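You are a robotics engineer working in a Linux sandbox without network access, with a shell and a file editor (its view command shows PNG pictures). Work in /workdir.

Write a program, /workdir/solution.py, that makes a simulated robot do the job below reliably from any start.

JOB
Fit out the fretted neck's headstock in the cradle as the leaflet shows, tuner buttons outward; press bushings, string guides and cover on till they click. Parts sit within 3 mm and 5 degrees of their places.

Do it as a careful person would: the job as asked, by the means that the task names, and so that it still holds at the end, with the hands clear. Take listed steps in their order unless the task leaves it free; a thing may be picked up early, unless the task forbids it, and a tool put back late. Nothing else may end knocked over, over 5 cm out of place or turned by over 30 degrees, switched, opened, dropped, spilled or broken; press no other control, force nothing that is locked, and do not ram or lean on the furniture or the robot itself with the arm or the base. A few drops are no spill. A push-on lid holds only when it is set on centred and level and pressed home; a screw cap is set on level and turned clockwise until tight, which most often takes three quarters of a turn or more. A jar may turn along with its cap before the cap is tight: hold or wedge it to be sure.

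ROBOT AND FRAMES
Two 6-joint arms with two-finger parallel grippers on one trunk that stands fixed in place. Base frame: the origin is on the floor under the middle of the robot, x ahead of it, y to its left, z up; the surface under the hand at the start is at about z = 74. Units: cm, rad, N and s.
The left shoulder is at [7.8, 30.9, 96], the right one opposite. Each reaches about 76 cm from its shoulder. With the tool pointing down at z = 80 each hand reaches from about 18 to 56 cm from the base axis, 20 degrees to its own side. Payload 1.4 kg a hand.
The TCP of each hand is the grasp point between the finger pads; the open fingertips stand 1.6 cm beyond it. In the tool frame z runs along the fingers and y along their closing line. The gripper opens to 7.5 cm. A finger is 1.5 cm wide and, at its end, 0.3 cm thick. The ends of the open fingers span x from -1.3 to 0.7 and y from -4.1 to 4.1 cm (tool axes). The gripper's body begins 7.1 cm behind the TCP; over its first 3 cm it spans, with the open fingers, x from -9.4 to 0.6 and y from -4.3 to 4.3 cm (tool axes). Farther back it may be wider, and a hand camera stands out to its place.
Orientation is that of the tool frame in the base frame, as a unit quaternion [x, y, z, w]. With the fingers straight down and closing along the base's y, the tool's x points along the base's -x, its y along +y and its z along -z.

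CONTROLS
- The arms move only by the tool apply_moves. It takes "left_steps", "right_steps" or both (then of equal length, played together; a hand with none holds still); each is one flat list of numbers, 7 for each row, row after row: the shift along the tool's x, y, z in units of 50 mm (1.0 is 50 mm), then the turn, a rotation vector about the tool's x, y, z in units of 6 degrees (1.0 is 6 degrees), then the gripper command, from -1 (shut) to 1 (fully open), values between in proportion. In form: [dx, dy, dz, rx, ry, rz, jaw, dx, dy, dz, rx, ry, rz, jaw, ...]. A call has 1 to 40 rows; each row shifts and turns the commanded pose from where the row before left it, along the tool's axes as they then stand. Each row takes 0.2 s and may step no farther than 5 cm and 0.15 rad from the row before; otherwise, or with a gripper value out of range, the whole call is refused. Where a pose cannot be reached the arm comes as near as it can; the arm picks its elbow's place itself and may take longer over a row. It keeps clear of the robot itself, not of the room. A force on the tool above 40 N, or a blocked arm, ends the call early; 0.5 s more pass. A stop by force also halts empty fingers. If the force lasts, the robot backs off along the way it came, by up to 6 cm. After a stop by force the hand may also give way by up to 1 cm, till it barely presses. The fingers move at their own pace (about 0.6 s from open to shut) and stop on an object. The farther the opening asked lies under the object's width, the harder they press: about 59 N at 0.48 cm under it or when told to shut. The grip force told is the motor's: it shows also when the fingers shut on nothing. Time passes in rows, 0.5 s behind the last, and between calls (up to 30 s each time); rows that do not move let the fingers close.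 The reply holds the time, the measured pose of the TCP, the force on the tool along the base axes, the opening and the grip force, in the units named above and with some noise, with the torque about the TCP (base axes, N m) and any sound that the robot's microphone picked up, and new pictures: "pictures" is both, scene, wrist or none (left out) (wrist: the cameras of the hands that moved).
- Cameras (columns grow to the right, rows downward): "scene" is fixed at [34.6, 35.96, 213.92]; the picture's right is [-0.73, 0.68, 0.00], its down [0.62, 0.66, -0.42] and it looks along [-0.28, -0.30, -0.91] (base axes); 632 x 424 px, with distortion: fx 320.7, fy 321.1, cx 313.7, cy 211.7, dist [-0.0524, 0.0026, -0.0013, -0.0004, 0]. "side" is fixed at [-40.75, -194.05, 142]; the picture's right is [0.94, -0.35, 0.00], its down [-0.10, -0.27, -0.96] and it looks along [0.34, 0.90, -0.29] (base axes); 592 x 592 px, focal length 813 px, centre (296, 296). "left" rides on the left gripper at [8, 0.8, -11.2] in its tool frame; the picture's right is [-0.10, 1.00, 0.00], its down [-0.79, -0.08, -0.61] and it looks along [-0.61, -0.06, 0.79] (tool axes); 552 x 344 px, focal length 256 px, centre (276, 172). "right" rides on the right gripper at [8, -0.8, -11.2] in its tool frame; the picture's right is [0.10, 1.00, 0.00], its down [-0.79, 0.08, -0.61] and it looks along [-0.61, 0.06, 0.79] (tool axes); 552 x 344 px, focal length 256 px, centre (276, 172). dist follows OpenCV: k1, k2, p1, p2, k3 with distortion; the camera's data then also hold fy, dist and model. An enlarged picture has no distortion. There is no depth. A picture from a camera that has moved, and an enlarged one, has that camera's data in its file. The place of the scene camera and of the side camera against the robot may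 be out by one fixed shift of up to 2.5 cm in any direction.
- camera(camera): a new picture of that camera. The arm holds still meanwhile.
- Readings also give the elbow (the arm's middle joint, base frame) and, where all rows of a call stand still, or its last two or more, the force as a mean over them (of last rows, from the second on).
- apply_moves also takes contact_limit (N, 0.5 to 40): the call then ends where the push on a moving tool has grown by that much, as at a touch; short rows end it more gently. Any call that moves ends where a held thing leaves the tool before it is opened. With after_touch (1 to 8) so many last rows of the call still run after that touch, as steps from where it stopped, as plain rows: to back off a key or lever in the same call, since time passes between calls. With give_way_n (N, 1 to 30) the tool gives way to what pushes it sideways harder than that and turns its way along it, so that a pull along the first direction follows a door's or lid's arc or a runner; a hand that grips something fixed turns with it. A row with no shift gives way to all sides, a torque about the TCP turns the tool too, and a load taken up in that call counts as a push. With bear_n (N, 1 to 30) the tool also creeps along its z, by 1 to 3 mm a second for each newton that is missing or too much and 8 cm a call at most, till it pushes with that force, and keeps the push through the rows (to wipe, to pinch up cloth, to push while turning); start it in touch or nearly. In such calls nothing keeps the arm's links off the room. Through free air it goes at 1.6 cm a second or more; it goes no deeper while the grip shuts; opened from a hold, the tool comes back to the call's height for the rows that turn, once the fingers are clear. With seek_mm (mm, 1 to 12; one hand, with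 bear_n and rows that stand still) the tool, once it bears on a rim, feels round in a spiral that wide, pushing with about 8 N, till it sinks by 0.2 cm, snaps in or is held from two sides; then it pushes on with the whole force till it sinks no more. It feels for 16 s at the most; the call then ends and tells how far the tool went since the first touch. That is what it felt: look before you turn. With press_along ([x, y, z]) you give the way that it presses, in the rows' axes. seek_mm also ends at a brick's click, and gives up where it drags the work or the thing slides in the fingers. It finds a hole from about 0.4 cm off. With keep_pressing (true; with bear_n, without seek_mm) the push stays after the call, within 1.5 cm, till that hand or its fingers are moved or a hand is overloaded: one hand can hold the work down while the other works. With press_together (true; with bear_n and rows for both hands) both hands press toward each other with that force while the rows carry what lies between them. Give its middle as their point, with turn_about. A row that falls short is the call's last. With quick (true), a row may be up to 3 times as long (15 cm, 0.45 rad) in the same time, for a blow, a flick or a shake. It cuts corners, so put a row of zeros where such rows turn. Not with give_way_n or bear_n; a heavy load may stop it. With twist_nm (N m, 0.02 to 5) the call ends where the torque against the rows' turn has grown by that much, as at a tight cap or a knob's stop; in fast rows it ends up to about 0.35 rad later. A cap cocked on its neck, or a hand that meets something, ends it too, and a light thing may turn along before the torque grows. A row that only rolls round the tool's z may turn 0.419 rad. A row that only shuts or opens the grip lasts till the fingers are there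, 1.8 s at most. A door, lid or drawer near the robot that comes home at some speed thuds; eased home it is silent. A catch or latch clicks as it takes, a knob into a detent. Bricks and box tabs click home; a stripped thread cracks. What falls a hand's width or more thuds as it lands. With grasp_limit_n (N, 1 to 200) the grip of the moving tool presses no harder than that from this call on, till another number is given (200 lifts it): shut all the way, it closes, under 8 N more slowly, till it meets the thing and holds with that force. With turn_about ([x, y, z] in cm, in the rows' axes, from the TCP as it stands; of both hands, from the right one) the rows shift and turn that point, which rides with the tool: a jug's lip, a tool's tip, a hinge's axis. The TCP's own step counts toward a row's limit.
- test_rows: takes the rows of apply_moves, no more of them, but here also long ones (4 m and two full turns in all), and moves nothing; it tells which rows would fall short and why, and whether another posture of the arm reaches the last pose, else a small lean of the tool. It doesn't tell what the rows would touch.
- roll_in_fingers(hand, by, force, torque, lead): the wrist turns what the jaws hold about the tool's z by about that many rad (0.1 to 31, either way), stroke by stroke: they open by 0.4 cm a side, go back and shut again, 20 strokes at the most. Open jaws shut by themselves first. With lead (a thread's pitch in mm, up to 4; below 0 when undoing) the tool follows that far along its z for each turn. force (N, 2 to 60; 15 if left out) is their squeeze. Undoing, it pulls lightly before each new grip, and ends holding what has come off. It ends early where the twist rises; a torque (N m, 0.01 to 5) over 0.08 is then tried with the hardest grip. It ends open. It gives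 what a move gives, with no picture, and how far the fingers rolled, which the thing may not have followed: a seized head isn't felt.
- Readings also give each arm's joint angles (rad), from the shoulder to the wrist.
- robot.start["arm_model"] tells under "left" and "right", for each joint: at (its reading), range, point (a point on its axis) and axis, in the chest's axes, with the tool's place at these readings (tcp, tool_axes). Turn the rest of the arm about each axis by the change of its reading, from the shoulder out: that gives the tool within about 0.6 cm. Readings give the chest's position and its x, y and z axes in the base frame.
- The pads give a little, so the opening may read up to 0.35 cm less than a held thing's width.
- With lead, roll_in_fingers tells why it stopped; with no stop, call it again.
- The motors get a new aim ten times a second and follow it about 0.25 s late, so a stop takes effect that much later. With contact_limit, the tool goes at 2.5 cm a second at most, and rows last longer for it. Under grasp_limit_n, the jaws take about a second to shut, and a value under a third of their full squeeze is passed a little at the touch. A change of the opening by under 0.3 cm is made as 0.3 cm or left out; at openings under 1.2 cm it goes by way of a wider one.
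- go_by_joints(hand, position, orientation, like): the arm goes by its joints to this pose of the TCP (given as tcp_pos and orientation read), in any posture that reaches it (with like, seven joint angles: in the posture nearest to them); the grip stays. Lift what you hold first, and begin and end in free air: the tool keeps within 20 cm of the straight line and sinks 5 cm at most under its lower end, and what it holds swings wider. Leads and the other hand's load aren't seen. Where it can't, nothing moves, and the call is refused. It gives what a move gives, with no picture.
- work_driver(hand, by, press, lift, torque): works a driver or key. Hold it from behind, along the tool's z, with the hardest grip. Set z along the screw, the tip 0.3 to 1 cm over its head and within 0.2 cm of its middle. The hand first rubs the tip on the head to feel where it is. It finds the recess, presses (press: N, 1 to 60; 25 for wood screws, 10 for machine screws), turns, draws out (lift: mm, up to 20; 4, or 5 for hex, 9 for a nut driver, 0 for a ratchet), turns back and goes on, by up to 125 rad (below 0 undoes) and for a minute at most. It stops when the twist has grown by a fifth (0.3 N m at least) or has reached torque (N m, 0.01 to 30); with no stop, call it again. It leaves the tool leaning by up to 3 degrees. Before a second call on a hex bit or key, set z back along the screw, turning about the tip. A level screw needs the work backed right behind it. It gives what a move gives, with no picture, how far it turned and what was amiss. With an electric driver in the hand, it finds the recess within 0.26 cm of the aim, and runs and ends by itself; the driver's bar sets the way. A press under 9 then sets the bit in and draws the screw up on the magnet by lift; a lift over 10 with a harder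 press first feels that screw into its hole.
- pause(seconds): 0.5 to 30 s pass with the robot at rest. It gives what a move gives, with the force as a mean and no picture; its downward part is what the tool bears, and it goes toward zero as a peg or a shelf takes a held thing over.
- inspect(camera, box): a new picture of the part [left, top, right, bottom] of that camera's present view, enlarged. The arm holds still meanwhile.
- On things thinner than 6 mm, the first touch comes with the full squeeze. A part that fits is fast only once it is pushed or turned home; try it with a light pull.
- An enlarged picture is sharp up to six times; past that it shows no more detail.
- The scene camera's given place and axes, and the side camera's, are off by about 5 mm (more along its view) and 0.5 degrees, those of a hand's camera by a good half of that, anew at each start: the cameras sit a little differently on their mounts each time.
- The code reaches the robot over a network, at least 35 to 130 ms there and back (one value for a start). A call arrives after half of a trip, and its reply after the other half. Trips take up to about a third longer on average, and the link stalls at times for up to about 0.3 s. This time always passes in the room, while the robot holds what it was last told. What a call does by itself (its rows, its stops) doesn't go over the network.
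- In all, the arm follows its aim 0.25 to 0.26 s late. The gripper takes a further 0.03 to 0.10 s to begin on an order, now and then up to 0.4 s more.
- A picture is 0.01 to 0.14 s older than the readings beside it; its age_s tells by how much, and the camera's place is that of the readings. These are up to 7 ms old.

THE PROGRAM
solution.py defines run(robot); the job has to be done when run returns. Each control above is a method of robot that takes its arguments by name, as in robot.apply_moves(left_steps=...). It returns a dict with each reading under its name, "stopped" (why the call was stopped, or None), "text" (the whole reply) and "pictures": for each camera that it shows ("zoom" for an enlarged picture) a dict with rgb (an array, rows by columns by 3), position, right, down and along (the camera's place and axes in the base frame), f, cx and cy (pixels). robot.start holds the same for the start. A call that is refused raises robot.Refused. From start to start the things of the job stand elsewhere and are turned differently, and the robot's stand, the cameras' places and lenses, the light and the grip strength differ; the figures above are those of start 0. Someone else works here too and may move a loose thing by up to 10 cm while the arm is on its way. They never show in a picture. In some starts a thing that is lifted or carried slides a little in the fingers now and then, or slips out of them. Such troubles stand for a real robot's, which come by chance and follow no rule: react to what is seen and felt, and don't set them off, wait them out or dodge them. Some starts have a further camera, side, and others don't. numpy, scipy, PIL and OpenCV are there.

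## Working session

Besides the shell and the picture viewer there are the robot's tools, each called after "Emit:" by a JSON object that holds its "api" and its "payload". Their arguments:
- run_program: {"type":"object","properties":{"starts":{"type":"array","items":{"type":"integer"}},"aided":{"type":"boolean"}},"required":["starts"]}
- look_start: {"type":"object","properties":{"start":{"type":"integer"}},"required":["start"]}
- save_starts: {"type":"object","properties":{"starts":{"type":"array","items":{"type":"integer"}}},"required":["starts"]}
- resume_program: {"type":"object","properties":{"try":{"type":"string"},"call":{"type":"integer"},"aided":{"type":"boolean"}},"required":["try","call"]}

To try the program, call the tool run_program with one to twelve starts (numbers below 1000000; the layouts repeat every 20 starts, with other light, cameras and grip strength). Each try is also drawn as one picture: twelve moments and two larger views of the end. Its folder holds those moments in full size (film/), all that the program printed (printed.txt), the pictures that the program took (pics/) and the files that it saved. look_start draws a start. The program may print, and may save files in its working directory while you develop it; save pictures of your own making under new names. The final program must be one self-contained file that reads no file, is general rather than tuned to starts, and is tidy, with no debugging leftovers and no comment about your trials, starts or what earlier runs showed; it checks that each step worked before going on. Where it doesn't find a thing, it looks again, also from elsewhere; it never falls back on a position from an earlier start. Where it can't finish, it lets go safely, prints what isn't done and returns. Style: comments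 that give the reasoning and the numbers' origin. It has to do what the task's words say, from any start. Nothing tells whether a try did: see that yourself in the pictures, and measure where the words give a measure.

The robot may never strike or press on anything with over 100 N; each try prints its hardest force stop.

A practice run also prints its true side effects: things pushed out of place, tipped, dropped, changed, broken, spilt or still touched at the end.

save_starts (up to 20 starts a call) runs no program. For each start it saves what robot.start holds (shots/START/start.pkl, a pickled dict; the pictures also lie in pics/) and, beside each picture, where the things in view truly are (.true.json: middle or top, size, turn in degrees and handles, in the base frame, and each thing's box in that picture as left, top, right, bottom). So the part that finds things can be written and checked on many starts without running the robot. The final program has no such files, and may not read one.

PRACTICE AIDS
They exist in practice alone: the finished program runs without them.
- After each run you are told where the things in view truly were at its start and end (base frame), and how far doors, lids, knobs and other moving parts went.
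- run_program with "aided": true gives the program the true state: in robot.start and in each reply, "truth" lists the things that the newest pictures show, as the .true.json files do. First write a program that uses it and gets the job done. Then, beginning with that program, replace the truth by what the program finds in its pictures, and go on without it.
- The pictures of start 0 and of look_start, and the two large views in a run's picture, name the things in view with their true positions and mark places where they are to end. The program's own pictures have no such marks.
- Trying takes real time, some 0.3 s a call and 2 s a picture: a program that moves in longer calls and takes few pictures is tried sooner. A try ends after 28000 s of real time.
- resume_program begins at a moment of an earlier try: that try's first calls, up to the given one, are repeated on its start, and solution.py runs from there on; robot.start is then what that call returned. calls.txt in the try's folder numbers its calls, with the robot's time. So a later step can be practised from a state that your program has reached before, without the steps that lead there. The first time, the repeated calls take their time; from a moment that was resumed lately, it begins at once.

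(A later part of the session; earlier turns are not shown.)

```bash
cd /workdir && cat -n src/5_scene.py
```

```text
     1	
     2	# ------------------------------------------------------------------- what is known of the bench
     3	
     4	class Belief:
     5	    """The joint covariance of everything that is estimated; each member keeps its own mean."""
     6	
     7	    def __init__(self):
     8	        self.P, self.members = np.zeros((0, 0)), []
     9	
    10	    def add(self, member, covariance):
    11	        slot = slice(len(self.P), len(self.P) + len(covariance))
    12	        self.P = np.pad(self.P, (0, len(covariance)))
    13	        self.P[slot, slot] = covariance
    14	        self.members.append(member)
    15	        return slot
    16	
    17	    def remove(self, member):
    18	        start, stop = member.slot.start, member.slot.stop
    19	        self.P = np.delete(np.delete(self.P, member.slot, 0), member.slot, 1)
    20	        self.members.remove(member)
    21	        for other in self.members:
    22	            if other.slot.start >= stop:
    23	                other.slot = slice(other.slot.start + start - stop, other.slot.stop + start - stop)
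    24	
    25	    def fade(self, slot, keep, sigma):
    26	        self.P[slot] *= keep[:, None]
    27	        self.P[:, slot] *= keep
    28	        self.P[slot, slot] += np.diag((1 - keep ** 2) * sigma ** 2)
    29	
    30	    def fuse(self, state, information, pull):
    31	        """Iterated Kalman update.  state() gives the measurement's offset and its sensitivity."""
    32	        done = np.zeros(len(self.P))
    33	        for _ in range(3):
    34	            offset, A = state()
    35	            gain = self.P @ A.T @ np.linalg.inv(np.eye(6) + information @ A @ self.P @ A.T)
    36	            change = gain @ (information @ (offset + A @ done) + pull) - done
    37	            for member in self.members:
    38	                member.correct(change[member.slot])
    39	            done += change
    40	            if abs(A @ change).max() < 0.02:
    41	                break
    42	        self.P -= gain @ information @ A @ self.P
    43	        self.P = (self.P + self.P.T) / 2
    44	
    45	
    46	class Kind:
    47	    """A sort of thing: its shape, point of balance and weight, how it can lie, and where fingers can take it.
    48	
    49	    tilts: the turns (degrees about x and y) that lay it on a flat top, commonest first.
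    50	    turns: its symmetry about z; 0 if it is round.  support: the share of its edges that a picture must show."""
    51	
    52	    def __init__(self, name, shape, balance=(0, 0, 0), tilts=(), holds=(), count=1, turns=1, weight=0.0, support=0.35):
    53	        self.name, self.shape, self.balance, self.weight = name, shape, np.array(balance, float), weight
    54	        self.holds, self.count, self.turns, self.support = holds, count, turns, support
    55	        self.rests = [self.set_down(rot(np.r_[tilt, 0] * DEG)) for tilt in tilts]
    56	
    57	    def set_down(self, R):
    58	        """The pose with these axes that stands on z = 0, with the point of balance over the origin."""
    59	        return pose(R, np.r_[-(R @ self.balance)[:2], -(self.shape.corners @ R[2]).min()])
    60	
    61	
    62	class Hold:
    63	    """Where the pads meet a part: closing along an axis in its frame, or (axis None) any way across its z.
    64	
    65	    depth: how far the fingertips reach below the point.  rounded: the axis about which the part is
    66	    round there, so that the pads don't square it up.  rough: it may turn any way as they shut."""
    67	
    68	    def __init__(self, point, axis, width, depth, cost=0.0, rounded=(0, 0, 0), rough=False):
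    69	        self.point, self.axis, self.width, self.depth, self.cost = np.array(point, float), axis, width, depth, cost
    70	        self.rounded, self.rough = UP if axis is None else np.array(rounded), rough
    71	
    72	
    73	TUNER = Kind('machine head', tuner_shape(), (0, 0.45, 0.8), [(0, 0), (0, 90), (0, -90), (90, 0), (-138, 0)], count=6,
    74	             holds=[Hold(2.9 * UP, None, 0.6, 0.7), Hold(0.65 * UP, X, 2.0, 0.35, cost=1.0)])
    75	BUSHING = Kind('bushing', bushing_shape(), (0, 0, 0.82), [(0, 0), (0, 69), (0, 90), (0, 180)], count=6, turns=0,
    76	               holds=[Hold(0.9 * UP, None, 1.5, 0.38), Hold(0.6 * UP, UP, 1.2, 0.35, cost=2.0)])
    77	# A guide mirrors what is round it, so that much of its outline never shows.
    78	GUIDE = Kind('string guide', guide_shape(), (0, 0, 1.24), [(0, 90), (0, 69), (0, 180)], count=2, turns=0, support=0.22,
    79	             holds=[Hold(1.3 * UP, None, 1.2, 0.35), Hold(0.86 * UP, UP, 1.7, 0.35, cost=2.0)])
    80	COVER = Kind('cover', cover_shape(), (0, 0, 0.8), [(0, 0), (180, 0), (90, 0)], turns=2,
    81	             holds=[Hold(0.92 * UP, Y, 1.9, 0.33), Hold(0.92 * UP, X, 3.4, 0.22, cost=0.5, rounded=UP),
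    82	                    Hold(0.6 * UP, UP, 1.2, 0.35, cost=1.0)])
    83	NUT = Kind('nut', nut_shape(), (0, 0, 0.57), [(0, 0), (0, 90), (0, 180)], turns=2,
    84	           holds=[Hold(0.85 * UP, X, 0.6, 0.25), Hold(0.85 * UP, Y, 4.3, 0.25, cost=1.0), Hold(0.57 * UP, UP, 1.15, 0.2, cost=0.5)])
    85	PARTS = [TUNER, BUSHING, GUIDE, COVER, NUT]
    86	CRADLE, BLOCK = Kind('cradle', cradle_shape()), Kind('block', block_shape())
    87	# A hand that leans outward on the neck's round back reaches farther, and keeps its wrist off the sill.
    88	NECK = Kind('neck', neck_shape(), (-26.3, 0, 1.4), weight=4.0,
    89	            holds=[Hold((-26.3, 0, 2), rot(-15 * DEG * X) @ Y, 4.8, 0.95, rounded=X),
    90	                   Hold((-26.3, 0, 2), Y, 4.75, 1.35, cost=4.5, rounded=X)])
    91	
    92	
    93	def scatter(T, middle, sigmas):
    94	    """Covariance of a thing's twist, from sigmas along and about the axes of the frame that T is given in."""
    95	    A = adjoint(pose(T[:3, :3].T, middle))
    96	    return (A * np.square(sigmas)) @ A.T
    97	
    98	
    99	def doubt(T, middle, sideways, height, tilt, turn):
   100	    return scatter(T, middle, [sideways, sideways, height, tilt, tilt, turn])
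   101	
   102	
   103	class Thing:
   104	    """A thing on the bench, in a hand or fitted to another thing; T is in its holder's frame, if it has one."""
   105	
   106	    def __init__(self, belief, kind, T, covariance):
   107	        self.belief, self.kind, self.shape = belief, kind, kind.shape
   108	        self.slot = belief.add(self, covariance)
   109	        self.hold = None
   110	        self.put(T, covariance)
   111	
   112	    def put(self, T, covariance, holder=None):
   113	        self.T, self.holder = T, holder
   114	        self.belief.P[self.slot] = self.belief.P[:, self.slot] = 0
   115	        self.loosen(covariance)
   116	
   117	    def loosen(self, covariance):
   118	        if not self.kind.turns:                       # spin about a round thing's axis means nothing
   119	            covariance = covariance * np.outer(*[np.arange(6) < 5] * 2)
   120	        self.belief.P[self.slot, self.slot] += covariance
   121	
   122	    def correct(self, change):
   123	        self.T = self.T @ twist(change)
   124	
   125	    @property
   126	    def pose(self):
   127	        return self.holder.pose @ self.T if self.holder else self.T
   128	
   129	    @property
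   130	    def place(self):
   131	        return apply(self.pose, self.kind.balance)
   132	
   133	    def sensitivity(self):
   134	        J = self.holder.sensitivity() if self.holder else np.zeros((6, len(self.belief.P)))
   135	        J[:, self.slot] = adjoint(self.pose)
   136	        return J
   137	
   138	
   139	class Fingers:
   140	    """A hand's two fingers, as something to be measured in a picture."""
   141	
   142	    def __init__(self, arm):
   143	        self.holder, self.sensitivity = arm, arm.sensitivity
   144	        pair = arm.fingers(np.eye(4))
   145	        self.shape = Shape([Solid(apply(T, s.corners)) for shape, T in pair for s in shape.solids],
   146	                           [apply(T, shape.corners[shape.creases]) for shape, T in pair])
   147	        self.kind = Kind('fingers', self.shape)
   148	
   149	    @property
   150	    def pose(self):
   151	        return self.holder.tool
   152	
   153	
   154	class Scene:
   155	    """The arms, the things found so far, and the means to look at them and to move among them."""
   156	
   157	    def __init__(self, robot):
   158	        self.robot, self.belief = robot, Belief()
   159	        self.arms = [Arm(robot, side, self.belief) for side in ('left', 'right')]
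   160	        self.cradle = self.block = self.neck = None
   161	        self.berth = None                             # where the neck last lay on the bench
   162	        self.parts = []
   163	
   164	    @property
   165	    def things(self):
   166	        return [t for t in (self.cradle, self.block, self.neck) if t] + self.parts
   167	
   168	    def other(self, arm):
   169	        return self.arms[arm is self.arms[0]]
   170	
   171	    @property
   172	    def free_arms(self):
   173	        return [arm for arm in self.arms if not arm.held]
   174	
   175	    def add(self, kind, T, covariance):
   176	        self.parts.append(Thing(self.belief, kind, T, covariance))
   177	        return self.parts[-1]
   178	
   179	    def lose(self, thing):
   180	        """A small part that is not where it was is forgotten; the neck will be sought near its last place."""
   181	        thing.put(thing.pose, np.zeros((6, 6)))
   182	        if thing is not self.neck:
   183	            self.parts.remove(thing)
   184	            self.belief.remove(thing)
   185	
   186	    def floor(self, point):
   187	        """Height of the top that a loose part at this place lies on."""
   188	        height = BENCH_Z
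   189	        for thing in filter(None, (self.cradle, self.block, self.neck)):
   190	            x, y, _ = apply(inv(thing.pose), point)
   191	            if thing.kind is BLOCK and abs(x) < BLOCK_HALF_X and abs(y) < BLOCK_HALF_Y:
   192	                height = max(height, BENCH_Z + BLOCK_TOP)
   193	            if thing.kind is CRADLE and -BOARD_LENGTH < x - BOARD_END < 0 and abs(y) < BOARD_HALF:
   194	                height = max(height, BENCH_Z + (PLATE_TOP if PLATE_BACK < x < PLATE_FRONT else BOARD_TOP))
   195	            if thing.kind is NECK and thing.holder not in self.arms and thing.shape.solids[0].distance(np.array([[x, y, 0.5]]))[0] < 0:
   196	                height = max(height, thing.pose[2, 3] + HEAD_TOP)
   197	        return height
   198	
   199	    # --- looking
   200	
   201	    def picture(self, arm, point, radius):
   202	        """An enlarged picture that shows at least this radius round the point."""
   203	        size, f, centre = arm.optics
   204	        X = apply(inv(arm.camera), point)
   205	        half = size / 2 * np.clip(2 * radius * f / max(X[2], 1) / size[1], 1 / 6, 1)
   206	        middle = np.clip(X[:2] / max(X[2], 1) * f + centre, half, size - half)
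   207	        if half[0] > 0.48 * size[0]:
   208	            picture = self.robot.camera(camera=arm.side)['pictures'][arm.side]
   209	        else:
   210	            picture = self.robot.inspect(camera=arm.side, box=np.r_[middle - half, middle + half].tolist())['pictures']['zoom']
   211	        arm.read_picture(picture)
   212	        view = View(picture)
   213	        view.arm = arm
   214	        return view
   215	
   216	    def screens(self, view, thing=None):
   217	        """What may stand between the camera and a thing."""
   218	        back, found = inv(view.arm.camera), []
   219	        for other in self.things:
   220	            if other is not thing:
   221	                found.append((other.shape, other.pose, 0.02 if other in self.parts else -0.04))
   222	        for arm in self.arms:
   223	            if not (isinstance(thing, Fingers) and thing.holder is arm):
   224	                near = arm is view.arm or arm is getattr(thing, 'holder', None)
   225	                found += [(shape, T, 0.05 if near else 0.15) for shape, T in arm.fingers()]
   226	            found.append((GRIPPER if arm is view.arm else HAND_BODY, arm.tool, 0.0))
   227	        kept = []
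   228	        for shape, T, margin in found:
   229	            X = apply(back @ T, shape.middle)
   230	            beside = abs(view.project(X) - view.size / 2) - view.size / 2
   231	            if X[2] < 2 * shape.radius or beside.max() < 2 * shape.radius * view.f / X[2]:
   232	                kept.append((shape, back @ T, margin))
   233	        return kept
   234	
   235	    def relation(self, view, thing):
   236	        """A thing's pose in the camera's frame, and how its twist there depends on the filter's numbers."""
   237	        A = adjoint(inv(thing.pose)) @ (thing.sensitivity() - view.arm.sensitivity(camera=True))
   238	        return inv(view.arm.camera) @ thing.pose, A
   239	
   240	    def fit(self, view, thing):
   241	        T, A = self.relation(view, thing)
   242	        return Fit(view, thing.shape, T, A @ self.belief.P @ A.T, self.screens(view, thing))
   243	
   244	    def shown(self, view, shape, T, skip=None):
   245	        """The share of a shape that lies within the picture with nothing before it."""
   246	        points = apply(inv(view.arm.camera) @ T, shape.skin[::3])
   247	        seen = view.inside(view.project(points))
   248	        for other, P, margin in self.screens(view, skip):
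   249	            back = inv(P)
   250	            for solid in other.solids:
   251	                seen &= ~solid.hides(apply(back, points), back[:3, 3], min(margin, 0) - 0.1)
   252	        return seen.mean()
   253	
   254	    def accept(self, view, thing, fit):
   255	        def state():
   256	            T, A = self.relation(view, thing)
   257	            return untwist(inv(T) @ fit.T), A
   258	        soften = np.linalg.inv(np.eye(6) + fit.information @ fit.slack)
   259	        self.belief.fuse(state, soften @ fit.information, soften @ fit.pull)
   260	
   261	    def measure(self, view, thing):
   262	        """Updates the filter from a thing's edges.  None if it is out of view, else whether it was there."""
   263	        fit = self.fit(view, thing)
   264	        if fit.count < 20:
   265	            return None
   266	        if fit.support < thing.kind.support or fit.surprise > 6:
   267	            return False
   268	        self.accept(view, thing, fit)
   269	        return True
   270	
   271	    # --- keeping clear
   272	
   273	    def apart(self, arm, T):
   274	        """Room to the other arm, beyond the 1.3 cm or so that the robot insists on."""
   275	        (centres, radii), (others, other_radii) = arm.balls(T), self.other(arm).balls(self.other(arm).tool)
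   276	        return (norm(centres[:, None] - others, axis=2) - radii[:, None] - other_radii).min() - 1.3
   277	
   278	    def room(self, arm, T, width, skip=(), limit=1.2, planning=False):
   279	        """Least room round the hand at T, negative in a collision.  Plans leave out its load and the other arm."""
   280	        centres, radii = arm.balls(T)
   281	        bodies = arm.fingers(T, width) + [(HAND_BODY, T)]
   282	        spare = 0.0 if planning else 0.7              # the trunk's and the room's own allowances serve on the way
   283	        if not planning:
   284	            limit = min(limit, self.apart(arm, T))
   285	            bodies += [(arm.held.shape, T @ arm.held.T)] if arm.held else []
   286	        for low, high in TRUNK:
   287	            near = centres[[10, 12]]
   288	            limit = min(limit, (norm(near - np.clip(near, low, high), axis=1) - TRUNK_GAPS).min() + spare)
   289	        obstacles = [(t.shape, t.pose) for t in self.things if t.holder is not arm and t not in skip]
   290	        if self.cradle:
   291	            local = apply(inv(self.cradle.T), centres[:7])
   292	            limit = min(limit, *((solid.distance(local) - radii[:7] + 0.5 + spare).min() for solid in ROOM.solids))
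   293	            limit = min(gap(shape, P, ROOM, self.cradle.T, limit - spare) + spare for shape, P in bodies)
   294	        for shape, P in bodies:
   295	            limit = min(limit, apply(P, shape.corners)[:, 2].min() - BENCH_Z + 0.15)
   296	            for obstacle in obstacles:
   297	                if limit < -0.5:
   298	                    return limit
   299	                limit = gap(shape, P, *obstacle, limit)
   300	        return limit
   301	
   302	    def ways(self, arm, start, goal):
   303	        """Lists of stops between two poses, the simplest first: straight, over the top, or drawn in toward the shoulder."""
   304	        def exits(P):
   305	            inward = at(*-6 * unit((P[:3, 3] - arm.foot) * [1, 1, 0]))
   306	            return [[raised(P, up)] + [inward @ raised(P, up)] * drawn for up, drawn in ((3, 1), (8, 0), (7, 1), (3, 0), (0, 1), (0, 0))]
   307	        yield []
   308	        for height in max(start[2, 3], goal[2, 3]) + np.array([0, 1.5, 3.5, 7, 13]):
   309	            yield [raised(P, height - P[2, 3]) for P in (start, goal)]
   310	        for between in ([], [self.ready(arm)]):
   311	            for out, back in itertools.product(exits(start), exits(goal)):
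   312	                yield out + between + back[::-1]
   313	
   314	    def route(self, arm, goal):
   315	        """Legs (lists of poses) that bring the hand to the goal clear of everything, or None."""
   316	        if self.apart(arm, goal) < 1.5:
   317	            return None
   318	        ends, known = [(P[:2, 3], min(0.5, self.room(arm, P, arm.width)) - 0.1) for P in (arm.tool, goal)], {}
   319	
   320	        def clear(P):                                 # 1.2 cm on the way, less only right by a tight end
   321	            return self.room(arm, P, arm.width) >= min(1.2, *(room + 0.5 * norm(P[:2, 3] - end) for end, room in ends))
   322	
   323	        def leg(a, b):
   324	            key = a.tobytes() + b.tobytes()
   325	            if key not in known:
   326	                poses = arm.straight(a, b)
   327	                known[key] = np.isfinite(arm.strain(poses, margin=0.01)).all() and all(map(clear, poses)) and poses
   328	            return known[key]
   329	        refusals = 0
   330	        for stops in self.ways(arm, arm.tool, goal):
   331	            stops = [arm.tool, *stops, goal]
   332	            pairs = [(a, b) for a, b in zip(stops, stops[1:]) if abs(a - b).max() > 0.01]
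   333	            if refusals < 6 and all(leg(a, b) for a, b in pairs):
   334	                legs = [leg(a, b) for a, b in pairs]
   335	                if not legs or arm.allows([arm.joints_for(P) for P in sum(legs, [])[::-2][::-1]]):
   336	                    return legs
   337	                refusals += 1
   338	        return None
   339	
   340	    def ready(self, arm, outward=0.0):
   341	        """A pose high in front of the shoulder, swung away from the other arm by that angle."""
   342	        heading = outward * np.sign(arm.foot[1])
   343	        return pose(tool_axes(heading, 10 * DEG), np.r_[arm.foot[:2], 97] + 27 * np.array([np.cos(heading), np.sin(heading), 0]))
   344	
   345	    def park(self, arm):
   346	        """Swings an empty arm out to its own side, away from the work, if it can."""
   347	        goal = self.ready(arm, 40 * DEG)
   348	        if not arm.held and norm(arm.tool[:3, 3] - goal[:3, 3]) > 5:
   349	            self.reach(arm, goal)
   350	
   351	    def travel(self, arm, goal, within=0.6):
   352	        if not self.reach(arm, goal):
   353	            self.park(self.other(arm))
   354	            if not self.reach(arm, goal):
   355	                raise Setback(f'no clear way for the {arm.side} arm')
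   356	        if norm(arm.tool[:3, 3] - goal[:3, 3]) > within:
   357	            arm.move(goal, within=within)
   358	
   359	    def reach(self, arm, goal):
   360	        """Goes to the goal by a clear route.  False if there is none, or if the robot would not go all the way."""
   361	        legs = self.route(arm, goal)
   362	        pace = 1.0 if arm.held is None else 0.3 if arm.held is self.neck else 0.7
   363	        with contextlib.suppress(Setback):
   364	            for leg in legs or []:
   365	                arm.follow([arm.joints_for(P) for P in leg], pace)
   366	            return legs is not None
   367	        return False
   368	
   369	    def viewpoints(self, arm, point, distances, pitches=range(-25, 56, 10), yaws=range(-80, 81, 16)):
   370	        """Tool poses from which the point shows above the fingers, and what each costs the arm."""
   371	        sight = arm.lens[:3, :3] @ unit(np.array([0, -0.42, 1]))
   372	        heading = bearing(point - arm.foot)
   373	        axes = [tool_axes(heading + y * DEG, p * DEG) for y in yaws for p in pitches]
   374	        poses = np.array([pose(R, point - R @ (arm.lens[:3, 3] + d * sight)) for R in axes for d in distances])
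   375	        return poses, arm.strain(poses) + np.where(poses[:, 2, 3] < BENCH_Z + 7, np.inf, 0)
   376	
   377	    def go_best(self, choices, make_way=True):
   378	        """Goes to the cheapest of (arm, poses, costs) that is clear and can be reached; returns that arm."""
   379	        ranked = sorted(((c, i, j) for i, (_, _, costs) in enumerate(choices) for j, c in enumerate(costs) if np.isfinite(c)))
   380	        for attempt in range(2):
   381	            tried = 0
   382	            for _, i, j in ranked[:150]:
   383	                arm, goal = choices[i][0], choices[i][1][j]
   384	                # The other hand may yet go up or down by 3 cm.
   385	                if tried < 4 and self.apart(arm, goal) > 3 and self.room(arm, goal, arm.width) > 1.1:
   386	                    tried += 1
   387	                    if self.reach(arm, goal):
   388	                        return arm
   389	            for arm, _, _ in choices:
   390	                if attempt == 0 and make_way:
   391	                    self.park(self.other(arm))
   392	        raise Setback('no place to look from')
   393	
   394	    def look_at(self, point, radius, arms, distance=28.0, slope=30 * DEG, heading=None, make_way=True):
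   395	        """A picture of the point from about that distance, angle off the vertical and heading."""
   396	        choices = []
   397	        for arm in arms:
   398	            poses, costs = self.viewpoints(arm, point, distance * np.array([0.85, 1, 1.2, 1.45]))
   399	            rays = point - (poses @ arm.lens)[:, :3, 3]
   400	            costs = costs + 4 * abs(np.arccos(-rays[:, 2] / norm(rays, axis=1)) - slope)
   401	            costs += 2 * abs(np.log(norm(rays, axis=1) / distance)) + 0.01 * norm(poses[:, :3, 3] - arm.tool[:3, 3], axis=1)
   402	            if heading is not None:
   403	                costs += 1 - np.cos(bearing(rays.T) - heading)
   404	            choices.append((arm, poses, costs))
   405	        return self.picture(self.go_best(choices, make_way), point, radius)
   406	
   407	    def in_sight(self, arm, point):
   408	        """Whether a point shows well within a hand's picture, above its fingers."""
   409	        x, y, z = apply(inv(arm.camera), point)
   410	        return 12 < z < 50 and abs(x) < 0.8 * z and -0.55 * z < y < -0.05 * z
   411	
   412	    def watching(self, arm, point, radius):
   413	        """A picture of the point, from where the hand is if that will do."""
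   414	        if self.in_sight(arm, point):
   415	            return self.picture(arm, point, radius)
   416	        return self.look_at(point, radius, [arm], 32, 40 * DEG, make_way=False)
```

```bash
cd /workdir && cat src/6_evidence.py src/7_survey.py
```

```text
# ----------------------------------------------------------------------------- finding things

def on_level(view, pixels, height):
    """Where the rays through these pixels meet a level plane."""
    camera = view.arm.camera
    rays = np.c_[(np.reshape(pixels, (-1, 2)) - view.centre) / view.f, np.ones(np.size(pixels) // 2)] @ camera[:3, :3].T
    points = camera[:3, 3] + rays * (height - camera[2, 3]) / np.minimum(rays[:, 2:], -0.05)
    return points.reshape(np.shape(pixels)[:-1] + (3,))


class Evidence:
    """What a picture shows of loose parts: the edges and colours that nothing known explains."""

    def __init__(self, scene, view, sought=None):
        self.scene, self.view, self.back = scene, view, inv(view.arm.camera)
        self.screens = scene.screens(view, sought)
        self.scale = view.f / norm(on_level(view, view.size / 2, BENCH_Z) - view.arm.camera[:3, 3])
        self.cell = int(np.clip(self.scale / 10, 2, 6))
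        self.ground, lines = self.grounds()
        margin = np.ones((1 + 2 * int(1.5 + 0.06 * self.scale),) * 2, np.uint8)
        self.free = cv2.erode(((self.ground > 0) & (lines == 0)).astype(np.uint8), margin).astype(np.float32)
        self.colours = self.finishes()

    def grounds(self):
        """Labels for the open tops (1 beyond the bench, 2 bench, 3 and up the large things), and the edges known on them."""
        view = self.view
        ground, lines = np.ones(view.tensor.shape[:2], np.uint8), np.zeros(view.tensor.shape[:2], np.uint8)
        view.fill(ground, apply(self.back @ self.scene.cradle.T, oblong(BENCH_X, BENCH_Y, 0)), 2)
        tops = {CRADLE.shape: [oblong((BOARD_END - BOARD_LENGTH, BOARD_END), span(0, BOARD_HALF), BOARD_TOP),
                               oblong((PLATE_BACK, PLATE_FRONT), span(0, PLATE_HALF), PLATE_TOP)],
                BLOCK.shape: [oblong(span(0, BLOCK_HALF_X), span(0, BLOCK_HALF_Y), BLOCK_TOP)],
                NECK.shape: [level(HEAD_OUTLINE, HEAD_TOP)]}
        holes = {CRADLE.shape: [oblong(span(x, POCKET_HALF), span(y, POCKET_HALF), PLATE_TOP) for x, y in POSTS],
                 NECK.shape: [ring(HOLE_RADIUS, HEAD_TOP, x, y) for x, y in POSTS]
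                 + [oblong(span(RECESS_X, RECESS_HALF_X), span(0, RECESS_HALF_Y), HEAD_TOP)]}
        label = 3
        for shape, T, _ in self.screens:
            for solid in shape.solids:
                view.fill(ground, apply(T, solid.corners), 0)
            for top in tops.get(shape, []):
                view.fill(ground, apply(T, top), label)
                label += 1
            for hole in holes.get(shape, []):
                view.fill(ground, apply(T, hole), 0)
            if shape in tops:
                x, y = view.project(apply(T, view.edges(shape, T, step=2)[0])).round().astype(int).T
                lines[y, x] = 1
                for solid in shape.solids:
                    if solid.finish:
                        view.fill(lines, apply(T, solid.corners), 1)
        return ground, lines

    def finishes(self):
        """For each finish, how much a pixel speaks for it rather than for the top beneath (-0.5 to 1)."""
        view = self.view
        red, green, blue = cv2.split(cv2.GaussianBlur(view.rgb, (0, 0), 1))
        total = red + green + blue + 30
        tint = cv2.merge([(red - blue) / total, (green - red) / total, np.log(total)])
        usual, sigma = np.zeros_like(tint), 2 * self.scale / 8
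        small, labels = view.shrink(tint, 8), cv2.resize(self.ground, tuple(view.size // 8), interpolation=cv2.INTER_NEAREST)
        for label in np.unique(labels[labels > 0]):
            mean = np.median(small[labels == label], axis=0)
            for _ in range(2):                        # a local mean that leaves out what differs
                weight = (labels == label) * np.exp(-(((small - mean) / [0.05, 0.03, 0.4]) ** 2).sum(2)).astype(np.float32) + 1e-6
                mean = cv2.GaussianBlur(small * weight[..., None], (0, 0), sigma) / cv2.GaussianBlur(weight, (0, 0), sigma)[..., None]
            usual[self.ground == label] = cv2.resize(mean, tuple(view.size))[self.ground == label]
        yellow, greenish, light = cv2.split(tint - usual)
        # Shadows only darken, and by less than half.
        odd = (yellow / 0.07) ** 2 + (greenish / 0.04) ** 2 + (np.maximum(light, 0) / 0.3) ** 2 + (np.maximum(-light - 0.5, 0) / 0.3) ** 2
        odd = odd / (1 + odd)
        gold = np.clip(np.minimum(yellow - 0.05, tint[..., 0] - 0.17) / 0.1, 0, 1)
        pale = np.clip(light / 0.4 + 0.7, 0, 1)
        maps = np.array([0.7 * odd + 0.8 * gold - 0.5, 1.3 * odd * pale - gold - 0.45, 1.1 * odd - gold - 0.3])
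        return maps * (self.ground > 0)

    def spots(self):
        """Places with unexplained edges in more than one direction, the plainest first."""
        view = self.view
        energy = view.tensor[..., 0] + view.tensor[..., 2]
        free = self.free * (self.ground > 1)
        weight = free * energy / (energy + (2 * view.soft) ** 2) ** 2
        xx, xy, yy = cv2.split(cv2.GaussianBlur(view.tensor * weight[..., None], (0, 0), 0.45 * self.scale))
        corner = (xx + yy) / 2 - np.hypot((xx - yy) / 2, xy)
        corner += 0.08 * cv2.GaussianBlur(np.maximum(self.colours.max(0), 0) * free, (0, 0), 0.45 * self.scale)
        top = cv2.dilate(corner, np.ones((int(2 * self.scale) | 1,) * 2, np.uint8))
        y, x = np.nonzero((corner == top) & (top > 0.03))
        return [self.lift(np.array([x[i], y[i]]), 0.8) for i in np.argsort(-top[y, x])]

    def lift(self, pixel, height):
        """The point on a pixel's ray at this height over whatever lies beneath it."""
        for z in np.arange(5, -0.05, -0.05):
            point = on_level(self.view, pixel, BENCH_Z + z + height)
            if self.scene.floor(point) >= BENCH_Z + z - 0.025:
                break
        return point

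    def guesses(self, point, kinds):
        """Ways in which a part may lie so that it covers this point, likeliest first."""
        view, cell, found = self.view, self.cell, []
        edge_maps = view.edge_maps(cell) * view.shrink(self.free, cell)
        colour_maps = np.array([view.shrink(layer, cell) for layer in self.colours])
        floor = self.scene.floor(point)
        for kind in kinds:
            cells = int(0.8 * kind.shape.radius * self.scale / cell) + 2
            for rank, rest in enumerate(kind.rests):
                turns = kind.turns if abs(rest[2, 2]) > 0.99 else 1
                count = int(np.ceil((8 + 8 * kind.shape.radius) / turns)) if turns else 1
                for yaw in np.arange(count) * 2 * np.pi / count / max(turns, 1):
                    T = self.back @ at(point[0], point[1], floor, yaw) @ rest
                    points, normals = view.edges(kind.shape, T, step=1.5 * cell)
                    if len(points) >= 12:
                        pixels, layers = view.surface(kind.shape, T, 2 * cell)
                        score = view.votes(edge_maps, normals, view.project(apply(T, points)), cells, cell) - 0.2 * len(points)
                        score += 0.5 * view.votes(colour_maps, layers, pixels, cells, cell) - (rank > 0)
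                        found.append((score.max(), kind, rank, yaw, view.project(apply(T, kind.balance)) + peak(score, cell)))
        return sorted(found, key=lambda entry: -entry[0])

    def worth(self, fit):
        """How much a fitted part explains, in cm of outline."""
        view = self.view
        pixels, layers = view.surface(fit.shape, fit.T, 2)
        x, y = np.clip(pixels.round().astype(int), 0, view.size - 1).T
        colour = 2.5 * self.colours[layers, y, x].sum() * (2 / self.scale) ** 2
        x, y = fit.pixels.round().astype(int).T
        return colour + ((fit.match - 0.4) * (0.3 + 0.7 * self.free[y, x])).sum() * 4 / self.scale

    def trial(self, kind, T, level=True):
        """(worth, kind, pose, fit, level) for a part that lies about at T: flat on its top, or propped up on something."""
        height, tilt = (0.15, 3 * DEG) if level else (0.3, 10 * DEG)
        fit = Fit(self.view, kind.shape, self.back @ T, doubt(T, kind.balance, 0.1, height, tilt, 8 * DEG), self.screens)
        worth = self.worth(fit) - 0.03 * fit.surprise ** 2 if fit.count else -np.inf
        return worth, kind, T, fit, level

    def identify(self, point, kinds=PARTS):
        """The trial of the part that best explains the picture at this point; or None."""
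        found, tried, guesses = [], [], self.guesses(point, kinds)
        for score, kind, rank, yaw, pixel in guesses:
            if tried.count(kind) < 4 and score > 0.4 * guesses[0][0]:
                tried.append(kind)
                rest = kind.rests[rank]
                height = apply(rest, kind.balance)[2]
                # On the very edge of a top, the ray may just miss the top that bears the part.
                places = [self.lift(pixel + self.scale * np.array(shift), height) for shift in ((0, 0), (0.3, 0), (-0.3, 0), (0, 0.3), (0, -0.3))]
                for floor in {round(self.scene.floor(place), 2) for place in places}:
                    place = on_level(self.view, pixel, floor + height)
                    worth, *trial = self.trial(kind, at(*place[:2], floor, yaw) @ rest)
                    found.append((worth - 0.3 * (rank > 0) - 0.3 * (abs(floor - self.scene.floor(place)) > 0.1), *trial))
        if not found:
            return None
        best = max(found, key=lambda entry: entry[0])
        _, kind, T, _, _ = best
        if kind is NUT:                               # its grooves match one step off, too
            best = max([best] + [self.trial(kind, T @ at(0, y, 0)) for y in span(0, GROOVE_STEP)], key=lambda entry: entry[0])
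        propped = self.trial(kind, best[2], level=False)
        return propped if propped[0] > 1.1 * best[0] + 0.5 else best


def lying(T, sideways, turn):
    """Covariance of a large thing that lies flat on the bench."""
    return doubt(T, np.zeros(3), sideways, 0.03, 0.05 * DEG, turn)


class Survey:
    """Finds the cradle, the neck and the small parts, and finds them again when they have moved."""

    # A third to a half of what a true part of each kind explains at the least.
    LEAST_WORTH = {TUNER: 7.0, BUSHING: 2.5, GUIDE: 0.3, COVER: 4.5, NUT: 4.5}

    def __init__(self, scene):
        self.scene, self.rounds = scene, 0

    # --- large things

    def locate(self, view, kind, middle, reach, yaws, height=BENCH_Z):
        """The fit of a large thing, sought by the edges round its origin in a square of the bench; or None."""
        back, found = inv(view.arm.camera), []
        screens = [screen for screen in self.scene.screens(view) if screen[0] is not kind.shape]
        steps = np.linspace(-reach, reach, 2 + int(reach / 3))
        for place in np.stack(np.meshgrid(steps, steps), -1).reshape(-1, 2) + middle[:2]:
            for yaw in yaws:
                T = back @ at(*place, height, yaw)
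                origin = view.project(T[:3, 3])
                if not view.inside(origin):
                    continue
                points, normals = view.edges(kind.shape, T, screens)
                near = norm(points, axis=1) < 12
                if near.sum() > 40:
                    cells = int(4 * view.f / T[2, 3] / 2)
                    score = view.votes(view.edge_maps(2), normals[near], view.project(apply(T, points[near])), cells, 2)
                    found.append((score.max() / np.sqrt(near.sum()), at(*on_level(view, origin + peak(score, 2), height), yaw)))
        best = (0.55, None)
        for _, P in sorted(found, key=lambda entry: -entry[0])[:5]:
            fit = Fit(view, kind.shape, back @ P, doubt(P, np.zeros(3), 0.6, 0.8, 3 * DEG, 3 * DEG), screens)
            # Long straight edges match anywhere along them: only a thing's telling end proves it.
            whole = view.inside(view.project(apply(fit.T, ring(5, 1.5, sides=8)))).all()
            if fit.count > 80 and whole and fit.support > best[0]:
                best = (fit.support, fit)
        return best[1]

    def enter(self, view, kind, fit, thing=None):
        """Takes a large thing into the filter: flat on the bench, unless it is found again clearly otherwise."""
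        T = view.arm.camera @ fit.T
        if thing and (T[2, 3] > BENCH_Z + 0.8 or angle(T[:3, 2], UP) > 3 * DEG):
            thing.put(T, doubt(T, np.zeros(3), 5, 3, 10 * DEG, 10 * DEG))
        else:
            T = at(*on_level(view, view.project(fit.T[:3, 3]), BENCH_Z), bearing(T[:, 0]))
            thing = thing or Thing(self.scene.belief, kind, T, np.zeros((6, 6)))
            thing.put(T, lying(T, 5, 10 * DEG))
        self.scene.accept(view, thing, fit)
        return thing

    def find_fixtures(self):
        """Looks from high above, close to the shoulders, where nothing stands in the way."""
        scene = self.scene
        for arm in scene.arms:
            scene.travel(arm, raised(scene.ready(arm), 3), within=2)
            for opening in (arm.OPEN, 1.2):
                arm.grip(opening)
                scene.measure(scene.picture(arm, arm.tool[:3, 3], 2.5 + opening / 2.5), Fingers(arm))
        for inward, pitch in ((35, 22), (25, 0), (45, 30), (15, 15), (45, 10), (25, 35)):
            for arm in scene.arms[::-1]:
                heading = -inward * DEG * np.sign(arm.foot[1])
                place = np.r_[arm.foot[:2], 101] + 24 * np.array([np.cos(heading), np.sin(heading), 0])
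                scene.travel(arm, pose(tool_axes(heading, pitch * DEG), place), within=2)
                view = scene.picture(arm, apply(arm.camera, 30 * UP), 30)
                for thing in scene.things:
                    scene.measure(view, thing)
                # Both lie across the bench before the robot, the neck on the near side.
                if not scene.cradle and (fit := self.locate(view, CRADLE, (50, 2), 18, np.array([84, 90, 96]) * DEG)):
                    scene.cradle = self.enter(view, CRADLE, fit)
                if not scene.neck and (fit := self.locate(view, NECK, (36, -7), 20, np.arange(78, 103, 6) * DEG)):
                    scene.neck = self.enter(view, NECK, fit)
            if scene.cradle and scene.neck:
                return
        raise Setback('the cradle and the neck were not both found')

    def seek(self, kind, T, thing=None):
        """Looks from several sides for a large thing that lies within some 10 cm of this pose; or None."""
        scene, yaws = self.scene, bearing(T[:, 0]) + np.arange(-24, 25, 6) * DEG
        for heading, slope in ((None, 25), (-50 * DEG, 35), (50 * DEG, 35)):
            view = scene.look_at(T[:3, 3], 18, scene.free_arms, 38, slope * DEG, heading)
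            for other in (scene.cradle, scene.neck):
                if other is not thing and other.holder not in scene.arms:
                    scene.measure(view, other)
            for height in (0, 3, 6) if kind is NECK else [0]:           # on the bench, in the cradle, on the posts
                if fit := self.locate(view, kind, T[:3, 3], 11, yaws, BENCH_Z + height):
                    return self.enter(view, kind, fit, thing)
        return None

    def follow_up(self, thing):
        """Makes sure that a large loose thing is where it was, or else finds it again."""
        scene = self.scene
        view = scene.look_at(thing.pose[:3, 3], 11, scene.free_arms, 32, 25 * DEG)
        scene.measure(view, scene.cradle)
        fit = scene.fit(view, thing)
        if fit.support > 0.6 and fit.surprise < 5:
            scene.accept(view, thing, fit)
        elif self.seek(thing.kind, thing.pose, thing):
            for turn in (-50 * DEG, 50 * DEG):
                view = scene.look_at(thing.pose[:3, 3], 11, scene.free_arms, 32, 45 * DEG, turn)
                for other in (scene.cradle, thing):
                    scene.measure(view, other)

    def calibrate(self):
        """Each arm looks at the large things in several postures, which shows its errors."""
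        scene = self.scene
        for arm in scene.arms[::-1]:
            scene.park(scene.other(arm))
            for thing, slope, turn in ((scene.cradle, 35, 0), (scene.neck, 10, 0), (scene.neck, 50, 50),
                                       (scene.cradle, 50, -50), (scene.cradle, 45, 50)):
                point = thing.T[:3, 3] + UP
                with contextlib.suppress(Setback):
                    view = scene.look_at(point, 9, [arm], 30, slope * DEG, bearing(point - arm.foot) + turn * DEG)
                    for other in scene.things:
                        scene.measure(view, other)
        scene.block = self.seek(BLOCK, scene.cradle.T @ at(BLOCK_X, BLOCK_Y, 0), scene.block)

    # --- small parts

    def take_in(self, view, point):
        """The part that a close picture shows at this point, entered in the filter; or None."""
        scene = self.scene
        for thing in scene.things:
            if norm(thing.place - point) < thing.shape.radius + 6:
                scene.measure(view, thing)
        found = Evidence(scene, view).identify(point)
        if not found:
            return None
        worth, kind, T, fit, level = found
        if worth < self.LEAST_WORTH[kind] or fit.support < 1.45 * kind.support or scene.shown(view, kind.shape, T) < 0.55:
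            return None
        part = scene.add(kind, T, doubt(T, kind.balance, 2, *((0.04, 1.5 * DEG) if level else (0.3, 12 * DEG)), 30 * DEG))
        scene.accept(view, part, fit)
        return part

    def confirm(self, arm, part, closely=False):
        """Measures a part between the fingers that are about to take it, and makes sure that it is still there."""
        scene, point = self.scene, part.place
        if part is scene.neck:                        # its sides look the same all along: the other hand checks the headstock
            views = [scene.watching(scene.other(arm), apply(part.pose, UP), 9), scene.picture(arm, point, 8)]
        else:
            views = [scene.picture(arm, point, 4.5 if closely else max(2.6, part.shape.radius + 0.5))]
        if closely:
            part.loosen(doubt(part.T, part.kind.balance, 0.15, 0.02, 0.3 * DEG, 2 * DEG / part.shape.radius))
        for view in views:
            for thing in [Fingers(view.arm)] + scene.things:
                if thing is not part and norm(apply(thing.pose, thing.shape.middle) - point) < thing.shape.radius + 6:
                    scene.measure(view, thing)
            there = scene.measure(view, part)
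            if closely and part is not scene.neck:
                evidence = Evidence(scene, view, part)
                other = evidence.identify(point)
                there = there and not (other and other[0] > 1.15 * evidence.trial(part.kind, part.pose)[0] + 1)
            if not there:
                scene.lose(part)
                raise Setback(f'the {part.kind.name} is not where it was', point)

    def sound(self, seat, part, views):
        """Tries a part at each height in its seat, and where it was last seen.  Takes the best fit and returns its support."""
        scene, left = self.scene, inv(seat.base.pose) @ part.pose
        rests = [raised(seat.T, height) for height in np.linspace(0, seat.travel, 2 + int(seat.travel / 0.3))]
        tries = [(T, 0.06, 1.5 * DEG, 0) for T in rests] + [(left, 0.1, 2 * DEG, 0), (left, 0.25, 10 * DEG, 0.06)]
        best = (-np.inf,)
        for T, sideways, tilt, handicap in tries[:1] if seat.clicked else tries:
            covariance = doubt(T, np.zeros(3), sideways, 0.12, *np.array([tilt, max(tilt, 3 * DEG)]) * min(1, 10 / part.shape.radius))
            part.put(T, covariance, seat.base)
            fits = [scene.fit(view, part) for view in views]
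            support = sum(fit.support * fit.count for fit in fits) / max(sum(fit.count for fit in fits), 30)
            if support - handicap > best[0]:
                best = (support - handicap, T, covariance)
        part.put(*best[1:], seat.base)
        if best[0] > part.kind.support:
            for view in views:
                scene.measure(view, part)
        return best[0]

    def scan(self, view):
        """Forgets the loose parts that a picture does not bear out, and looks closely at all that it leaves unexplained."""
        scene = self.scene
        for thing in scene.things:
            loose = thing in scene.parts and thing.holder is None
            if scene.measure(view, thing) is False and loose and scene.shown(view, thing.shape, thing.pose, thing) > 0.7:
                scene.lose(thing)
        tried = []
        while len(tried) < 14:
            spots = [p for p in Evidence(scene, view).spots() if sum(norm(p - q) < 1.2 for q in tried) < 2]
            if not spots:
                return
            tried.append(spots[0])
            if not self.take_in(scene.picture(view.arm, spots[0], 4.5), spots[0]):
                tried.append(spots[0])

    def tiles(self):
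        """Middles of patches that cover the open part of the bench, in a winding order."""
        xs, ys = np.linspace(BENCH_X[1] - 7, -15, 5), np.linspace(BENCH_Y[0] + 6, BENCH_Y[1] - 5, 3)
        grid = [(x, y, 0) for i, x in enumerate(xs) for y in ys[::(-1) ** i] if x > -8 or y > 0]
        return apply(self.scene.cradle.T, grid)

    def search(self, done):
        """Scans patch after patch until done() holds; each round looks from another side."""
        scene = self.scene
        heading, slope = [(None, 22), (70 * DEG, 35), (-70 * DEG, 35), (None, 5)][self.rounds % 4]
        for point in self.tiles():
            if done():
                return True
            with contextlib.suppress(Setback):
                self.scan(scene.look_at(point, 8, scene.free_arms, 34, slope * DEG, heading))
        self.rounds += 1
        return done()
```

```bash
cd /workdir && cat src/8_plan.py
```

```text
# --------------------------------------------------------------------------------- planning

class Seat:
    """Where a part belongs: T in the frame of its base.

    travel: how far above this the part first engages.  entry: how deep it must be in to be let go.
    marks: the points of the part that have to be lined up, and within: how closely."""

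    def __init__(self, kind, base, T, travel, entry, marks=((0, 0),), within=0.035, clicks=False):
        self.kind, self.base, self.T, self.travel, self.entry = kind, base, T, travel, entry
        self.marks, self.within, self.clicks = level(marks, 0), within, clicks
        self.part, self.clicked, self.presses, self.done = None, False, 0, False

    @property
    def pose(self):
        return self.base.pose @ self.T

    def miss(self, part):
        """How far the part is off: sideways, in height, in tilt and in turn."""
        T = inv(self.pose) @ part.pose
        turn = abs(np.angle(np.exp(1j * self.kind.turns * bearing(T[:, 0])))) / max(self.kind.turns, 1)
        return norm(T[:2, 3]), T[2, 3], angle(T[:3, 2], UP), turn

    def holds(self, part):
        """The job allows 3 mm and 5 degrees; a part that is truly home is well within that."""
        sideways, height, tilt, turn = self.miss(part)
        ends = apply(inv(self.pose) @ part.pose, self.marks)[:, 2]
        return sideways < 0.25 and abs(height) < 0.17 and max(tilt, turn) < 4.5 * DEG and ends.max() < 0.17 + 0.01 * norm(self.marks)


def alike(kind, T):
    """The poses that look the same as T.  A round part that lies keeps its y axis level."""
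    count = kind.turns or (24 if abs(T[2, 2]) > 0.99 else 2)
    return [T @ at(0, 0, 0, 2 * np.pi * i / count) for i in range(count)]


def closings(P, hold):
    """Headings of the tool at which the pads close level on this hold of a part at P."""
    if hold.axis is None and abs(P[2, 2]) > 0.9:
        return np.arange(24) * 15 * DEG
    axis = unit(np.cross(UP, P[:3, 2]) if hold.axis is None else P[:3, :3] @ hold.axis)
    return bearing(axis) + np.array([-90, 90] if abs(axis[2]) < 0.45 else []) * DEG


def tip_corner(R):
    """The lowest point of the fingertips, between the fingers, in the tool's frame."""
    return np.array([np.interp(R[2, 0], (-0.08, 0.08), (TIP_FRONT, TIP_BACK)), 0, TIP_Z])


def grasp(kind, P, hold, yaw, pitch):
    """The tool's pose for this hold.  Leaning fingers take the part near their lowest corner."""
    R, point = tool_axes(yaw, pitch), apply(P, hold.point)
    if kind is NECK:                                  # the pads meet it as the hold says, however it is tilted
        axis = P[:3, :3] @ hold.axis
        R = swing(axis * [1, 1, 0], axis) @ R
    depth = min(hold.depth, point[2] - apply(P, kind.shape.corners)[:, 2].min() - 0.08)
    corner = tip_corner(R)
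    x = (TIP_FRONT + TIP_BACK) / 2 + 0.3 * np.clip(pitch / (35 * DEG), -1, 1)
    return pose(R, point - R @ [x, 0, TIP_Z + (depth - R[2, 0] * (x - corner[0])) / R[2, 2]])


def canonical(kind, hold, G):
    """The tool's pose in a part's frame; a round part is spun so that the closing line is along y."""
    return G if kind.turns or hold.rough else at(0, 0, 0, np.pi / 2 - bearing(G[:, 1 if hold.axis is None else 0])) @ G


Way = collections.namedtuple('Way', 'cost part arm hold yaw pitch opening goal')


class Planner:
    """Chooses the arm, the grasp and the goal for a part, by way of the bench if it must be taken anew."""

    REGRASP = 4.0                                     # on the scale of Arm.strain, where 1 is a slightly awkward pose

    def __init__(self, scene):
        self.scene, self.rooms = scene, {}
        self.random, self.whim = np.random.default_rng(0), 0.0

    @staticmethod
    def awkwardness(arm, poses):
        """Upright fingers are best: past 35 degrees the camera comes close to the bench and sees little."""
        lean = np.arccos(np.clip(-poses[..., 2, 2], -1, 1))
        cost = arm.strain(poses) + 1.8 * lean ** 2 + 25 * np.maximum(lean - 36 * DEG, 0) + 8 * abs(poses[..., 2, 1])
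        return np.where(lean < 56 * DEG, cost, np.inf)

    def crowding(self, arm, T, width, part, P=None):
        """A cost for little room round the fingers; the part counts only if it lies at P."""
        key = (arm.side, round(width, 2), P is None, T.round(2).tobytes())
        if key not in self.rooms:
            room = self.scene.room(arm, T, width, skip=[part], limit=0.45, planning=True)
            for shape, F in arm.fingers(T, width) if P is not None else []:
                room = gap(shape, F, part.shape, P, room)
            self.rooms[key] = 8 * (0.45 - room) if room > 0.02 else np.inf
        return self.rooms[key]

    def grasps(self, kind, P, holds=None):
        """All (hold, yaw, pitch) for a part at P, the tool's poses, and these in the part's frame."""
        choices = [(hold, yaw, pitch * DEG) for hold in holds or kind.holds for yaw in closings(P, hold) for pitch in range(-40, 46, 5)]
        tools = np.array([grasp(kind, P, *choice) for choice in choices]).reshape(-1, 4, 4)
        relative = np.array([canonical(kind, choice[0], inv(P) @ T) for choice, T in zip(choices, tools)]).reshape(-1, 4, 4)
        return choices, tools, relative

    def cheapest(self, part, P, goals, extra=0.0, holds=None):
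        """The best clear way from P to one of the goal poses (where the part is let go), or None."""
        choices, tools, relative = self.grasps(part.kind, P, holds)
        if not choices:
            return None
        ends, holding = np.array(goals) @ relative[:, None], np.array([choice[0].cost for choice in choices])
        holding += self.whim * self.random.random(len(choices))
        costs = np.array([(self.awkwardness(arm, tools) + holding)[:, None] + self.awkwardness(arm, ends) + extra
                          for arm in self.scene.arms])
        best, found = Way(np.inf, *[None] * 7), 0
        for a, i, j in zip(*np.unravel_index(np.argsort(costs, axis=None), costs.shape)):
            if costs[a, i, j] >= best.cost or found > 30:
                break
            arm, hold = self.scene.arms[a], choices[i][0]
            cost, opening = min((self.crowding(arm, tools[i], hold.width + play, part, P), hold.width + play) for play in (1.0, 0.5))
            if cost < np.inf:
                cost += costs[a, i, j] + self.crowding(arm, ends[i, j], hold.width + 0.6, part) / 2
                found += cost < np.inf
                if cost < best.cost:
                    best = Way(cost, part, arm, *choices[i], opening, j)
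        return best if best.cost < np.inf else None

    def free_places(self, part):
        """A few points on the open bench that both arms reach, far from everything else."""
        scene = self.scene
        grid = np.mgrid[BENCH_X[0]:BENCH_X[1] - 5:1.5, BOARD_HALF + 4:BENCH_Y[1] - 5:1.5].reshape(2, -1).T
        points = apply(scene.cradle.T, level(grid, 0))
        points = points[np.max([norm(points[:, :2] - arm.foot[:2], axis=1) for arm in scene.arms], 0) < 62]
        room = np.full(len(points), 7.0)
        for thing in scene.things:
            if thing is not part:
                local = apply(inv(thing.pose), points + UP)
                room = np.min([room] + [solid.distance(local) for solid in thing.shape.solids], 0)
        score = room - 0.08 * np.max([norm(points[:, :2] - arm.foot[:2], axis=1) for arm in scene.arms], 0)
        score[room < part.shape.radius + 1] = -np.inf
        places = []
        while len(places) < 4 and score.max() > -np.inf:
            places.append(points[score.argmax()])
            score[norm(points - places[-1], axis=1) < 7] = -np.inf
        return places

    def stopovers(self, part):
        """Poses on the open bench (rests x spots) that the part can be laid down in."""
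        if part is self.scene.neck:
            return self.scene.berth[None, None]
        spots = np.array([at(*place, yaw * DEG) for place in self.free_places(part) for yaw in range(0, 360, 20)])
        if not len(spots):
            raise Setback('no room on the bench')
        return spots @ np.array(part.kind.rests)[:, None]

    def seat_goals(self, seats):
        """(seat, pose in its base's frame) for all that a part may take, and the poses at which it can be let go."""
        goals = [(seat, T) for seat in seats for T in alike(seat.kind, seat.T)]
        return goals, [raised(seat.base.pose @ T, seat.travel - seat.entry) for seat, T in goals]

    def plan(self, parts, seats):
        """The next move as a Way whose goal is (seat, pose), or (None, pose) for a stop on the bench."""
        self.rooms = {}
        goals, poses = self.seat_goals(seats)
        direct = min(filter(None, (self.cheapest(part, part.pose, poses) for part in parts)), key=lambda way: way.cost, default=None)
        ways = [direct._replace(goal=goals[direct.goal])] if direct else []
        if parts[0].kind.rests and not (direct and direct.cost < self.REGRASP + 4):
            ways += filter(None, (self.detour(part, poses) for part in parts))
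            ways = ways or list(filter(None, map(self.clearing, parts)))
        if not ways:
            raise Setback(f'no grasp for a {parts[0].kind.name}')
        return min(ways, key=lambda way: way.cost)

    def detour(self, part, finals):
        """The best way to a pose on the bench from which the part can then go to its seat."""
        kind, stops, onward = part.kind, self.stopovers(part), []
        for rank, poses in enumerate(stops):
            choices, tools, relative = self.grasps(kind, poses[0])
            tools = (poses @ inv(poses[0]))[:, None] @ tools
            costs = [self.awkwardness(arm, tools) + self.awkwardness(arm, np.array(finals) @ relative[:, None]).min(1)
                     + [choice[0].cost for choice in choices] for arm in self.scene.arms]
            # A stop with no way on is still a step toward one that has.
            onward += list(np.minimum(np.min(costs, axis=(0, 2)), 20) + 0.2 * rank)
        stops, onward = stops.reshape(-1, 4, 4), np.array(onward)
        goals = np.concatenate([stops] if kind.turns == 1 else [stops, stops @ at(0, 0, 0, np.pi)])
        for _ in range(6):
            way = self.cheapest(part, part.pose, goals, self.REGRASP + np.resize(onward, len(goals)))
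            if way is None:
                return None
            i = way.goal % len(stops)
            further = self.cheapest(part, stops[i], finals)
            actual = min(further.cost if further else np.inf, 20)
            surprise, onward[i] = actual - onward[i], actual
            if surprise < 4:
                break
        return way._replace(cost=way.cost + surprise, goal=(None, goals[way.goal]))

    def clearing(self, part):
        """A way to take a part that lies against something however the fingers fit, and lay it in the open as it is."""
        P, corners, holds = part.pose, apply(part.pose, part.shape.corners), []
        for yaw in np.arange(0, 180, 12) * DEG:
            axis, across = rot(yaw * UP)[:, :2].T
            extent = (corners - part.place) @ axis
            for shift in (-0.35, 0, 0.35):
                point = part.place + (extent.min() + extent.max()) / 2 * axis + shift * across
                holds.append(Hold(apply(inv(P), point), axis @ P[:3, :3], np.ptp(extent), 0.4, 2 * abs(shift), rough=True))
        goals = [at(*place, turn * DEG) @ part.kind.set_down(P[:3, :3]) for place in self.free_places(part) for turn in (-45, 0, 45)]
        way = self.cheapest(part, P, goals, holds=holds) if goals else None
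        return way and way._replace(goal=(None, goals[way.goal]))

    def placing(self, arm, poses):
        """Which of these poses the part in the hand is best let go at."""
        self.rooms = {}
        tools = np.array(poses) @ inv(arm.held.T)
        costs = self.awkwardness(arm, tools)
        for i in np.argsort(costs)[:40]:
            costs[i] += self.crowding(arm, tools[i], arm.width + 0.6, arm.held) / 2 - 100
        if costs.min() > 0:
            raise Setback(f'the {arm.held.kind.name} cannot be set down as it is held')
        return costs.argmin()

    def pressing(self, part, point, opening, favourite):
        """An arm and the tool's axes for bearing down with the fingertips on this point."""
        self.rooms = {}
        axes = [tool_axes(yaw * DEG, pitch * DEG) for yaw in range(-120, 121, 10) for pitch in range(5, 46, 5)]
        tools = np.array([pose(R, point - R @ tip_corner(R)) for R in axes])
        best = (np.inf,)
        for arm in self.scene.arms:
            costs = self.awkwardness(arm, tools) + self.whim * self.random.random(len(tools))
            costs += 0.5 * np.array([norm(unrot(R.T @ arm.tool[:3, :3])) for R in axes]) if arm is favourite else 2.5
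            for i in np.argsort(costs)[:25]:
                if costs[i] < best[0]:
                    best = min(best, (costs[i] + self.crowding(arm, raised(tools[i], 0.2), opening, part), arm.side, i))
        if best[0] == np.inf:
            raise Setback(f'no way to press on the {part.kind.name}')
        return self.scene.arms[best[1] == 'right'], axes[best[2]]
```

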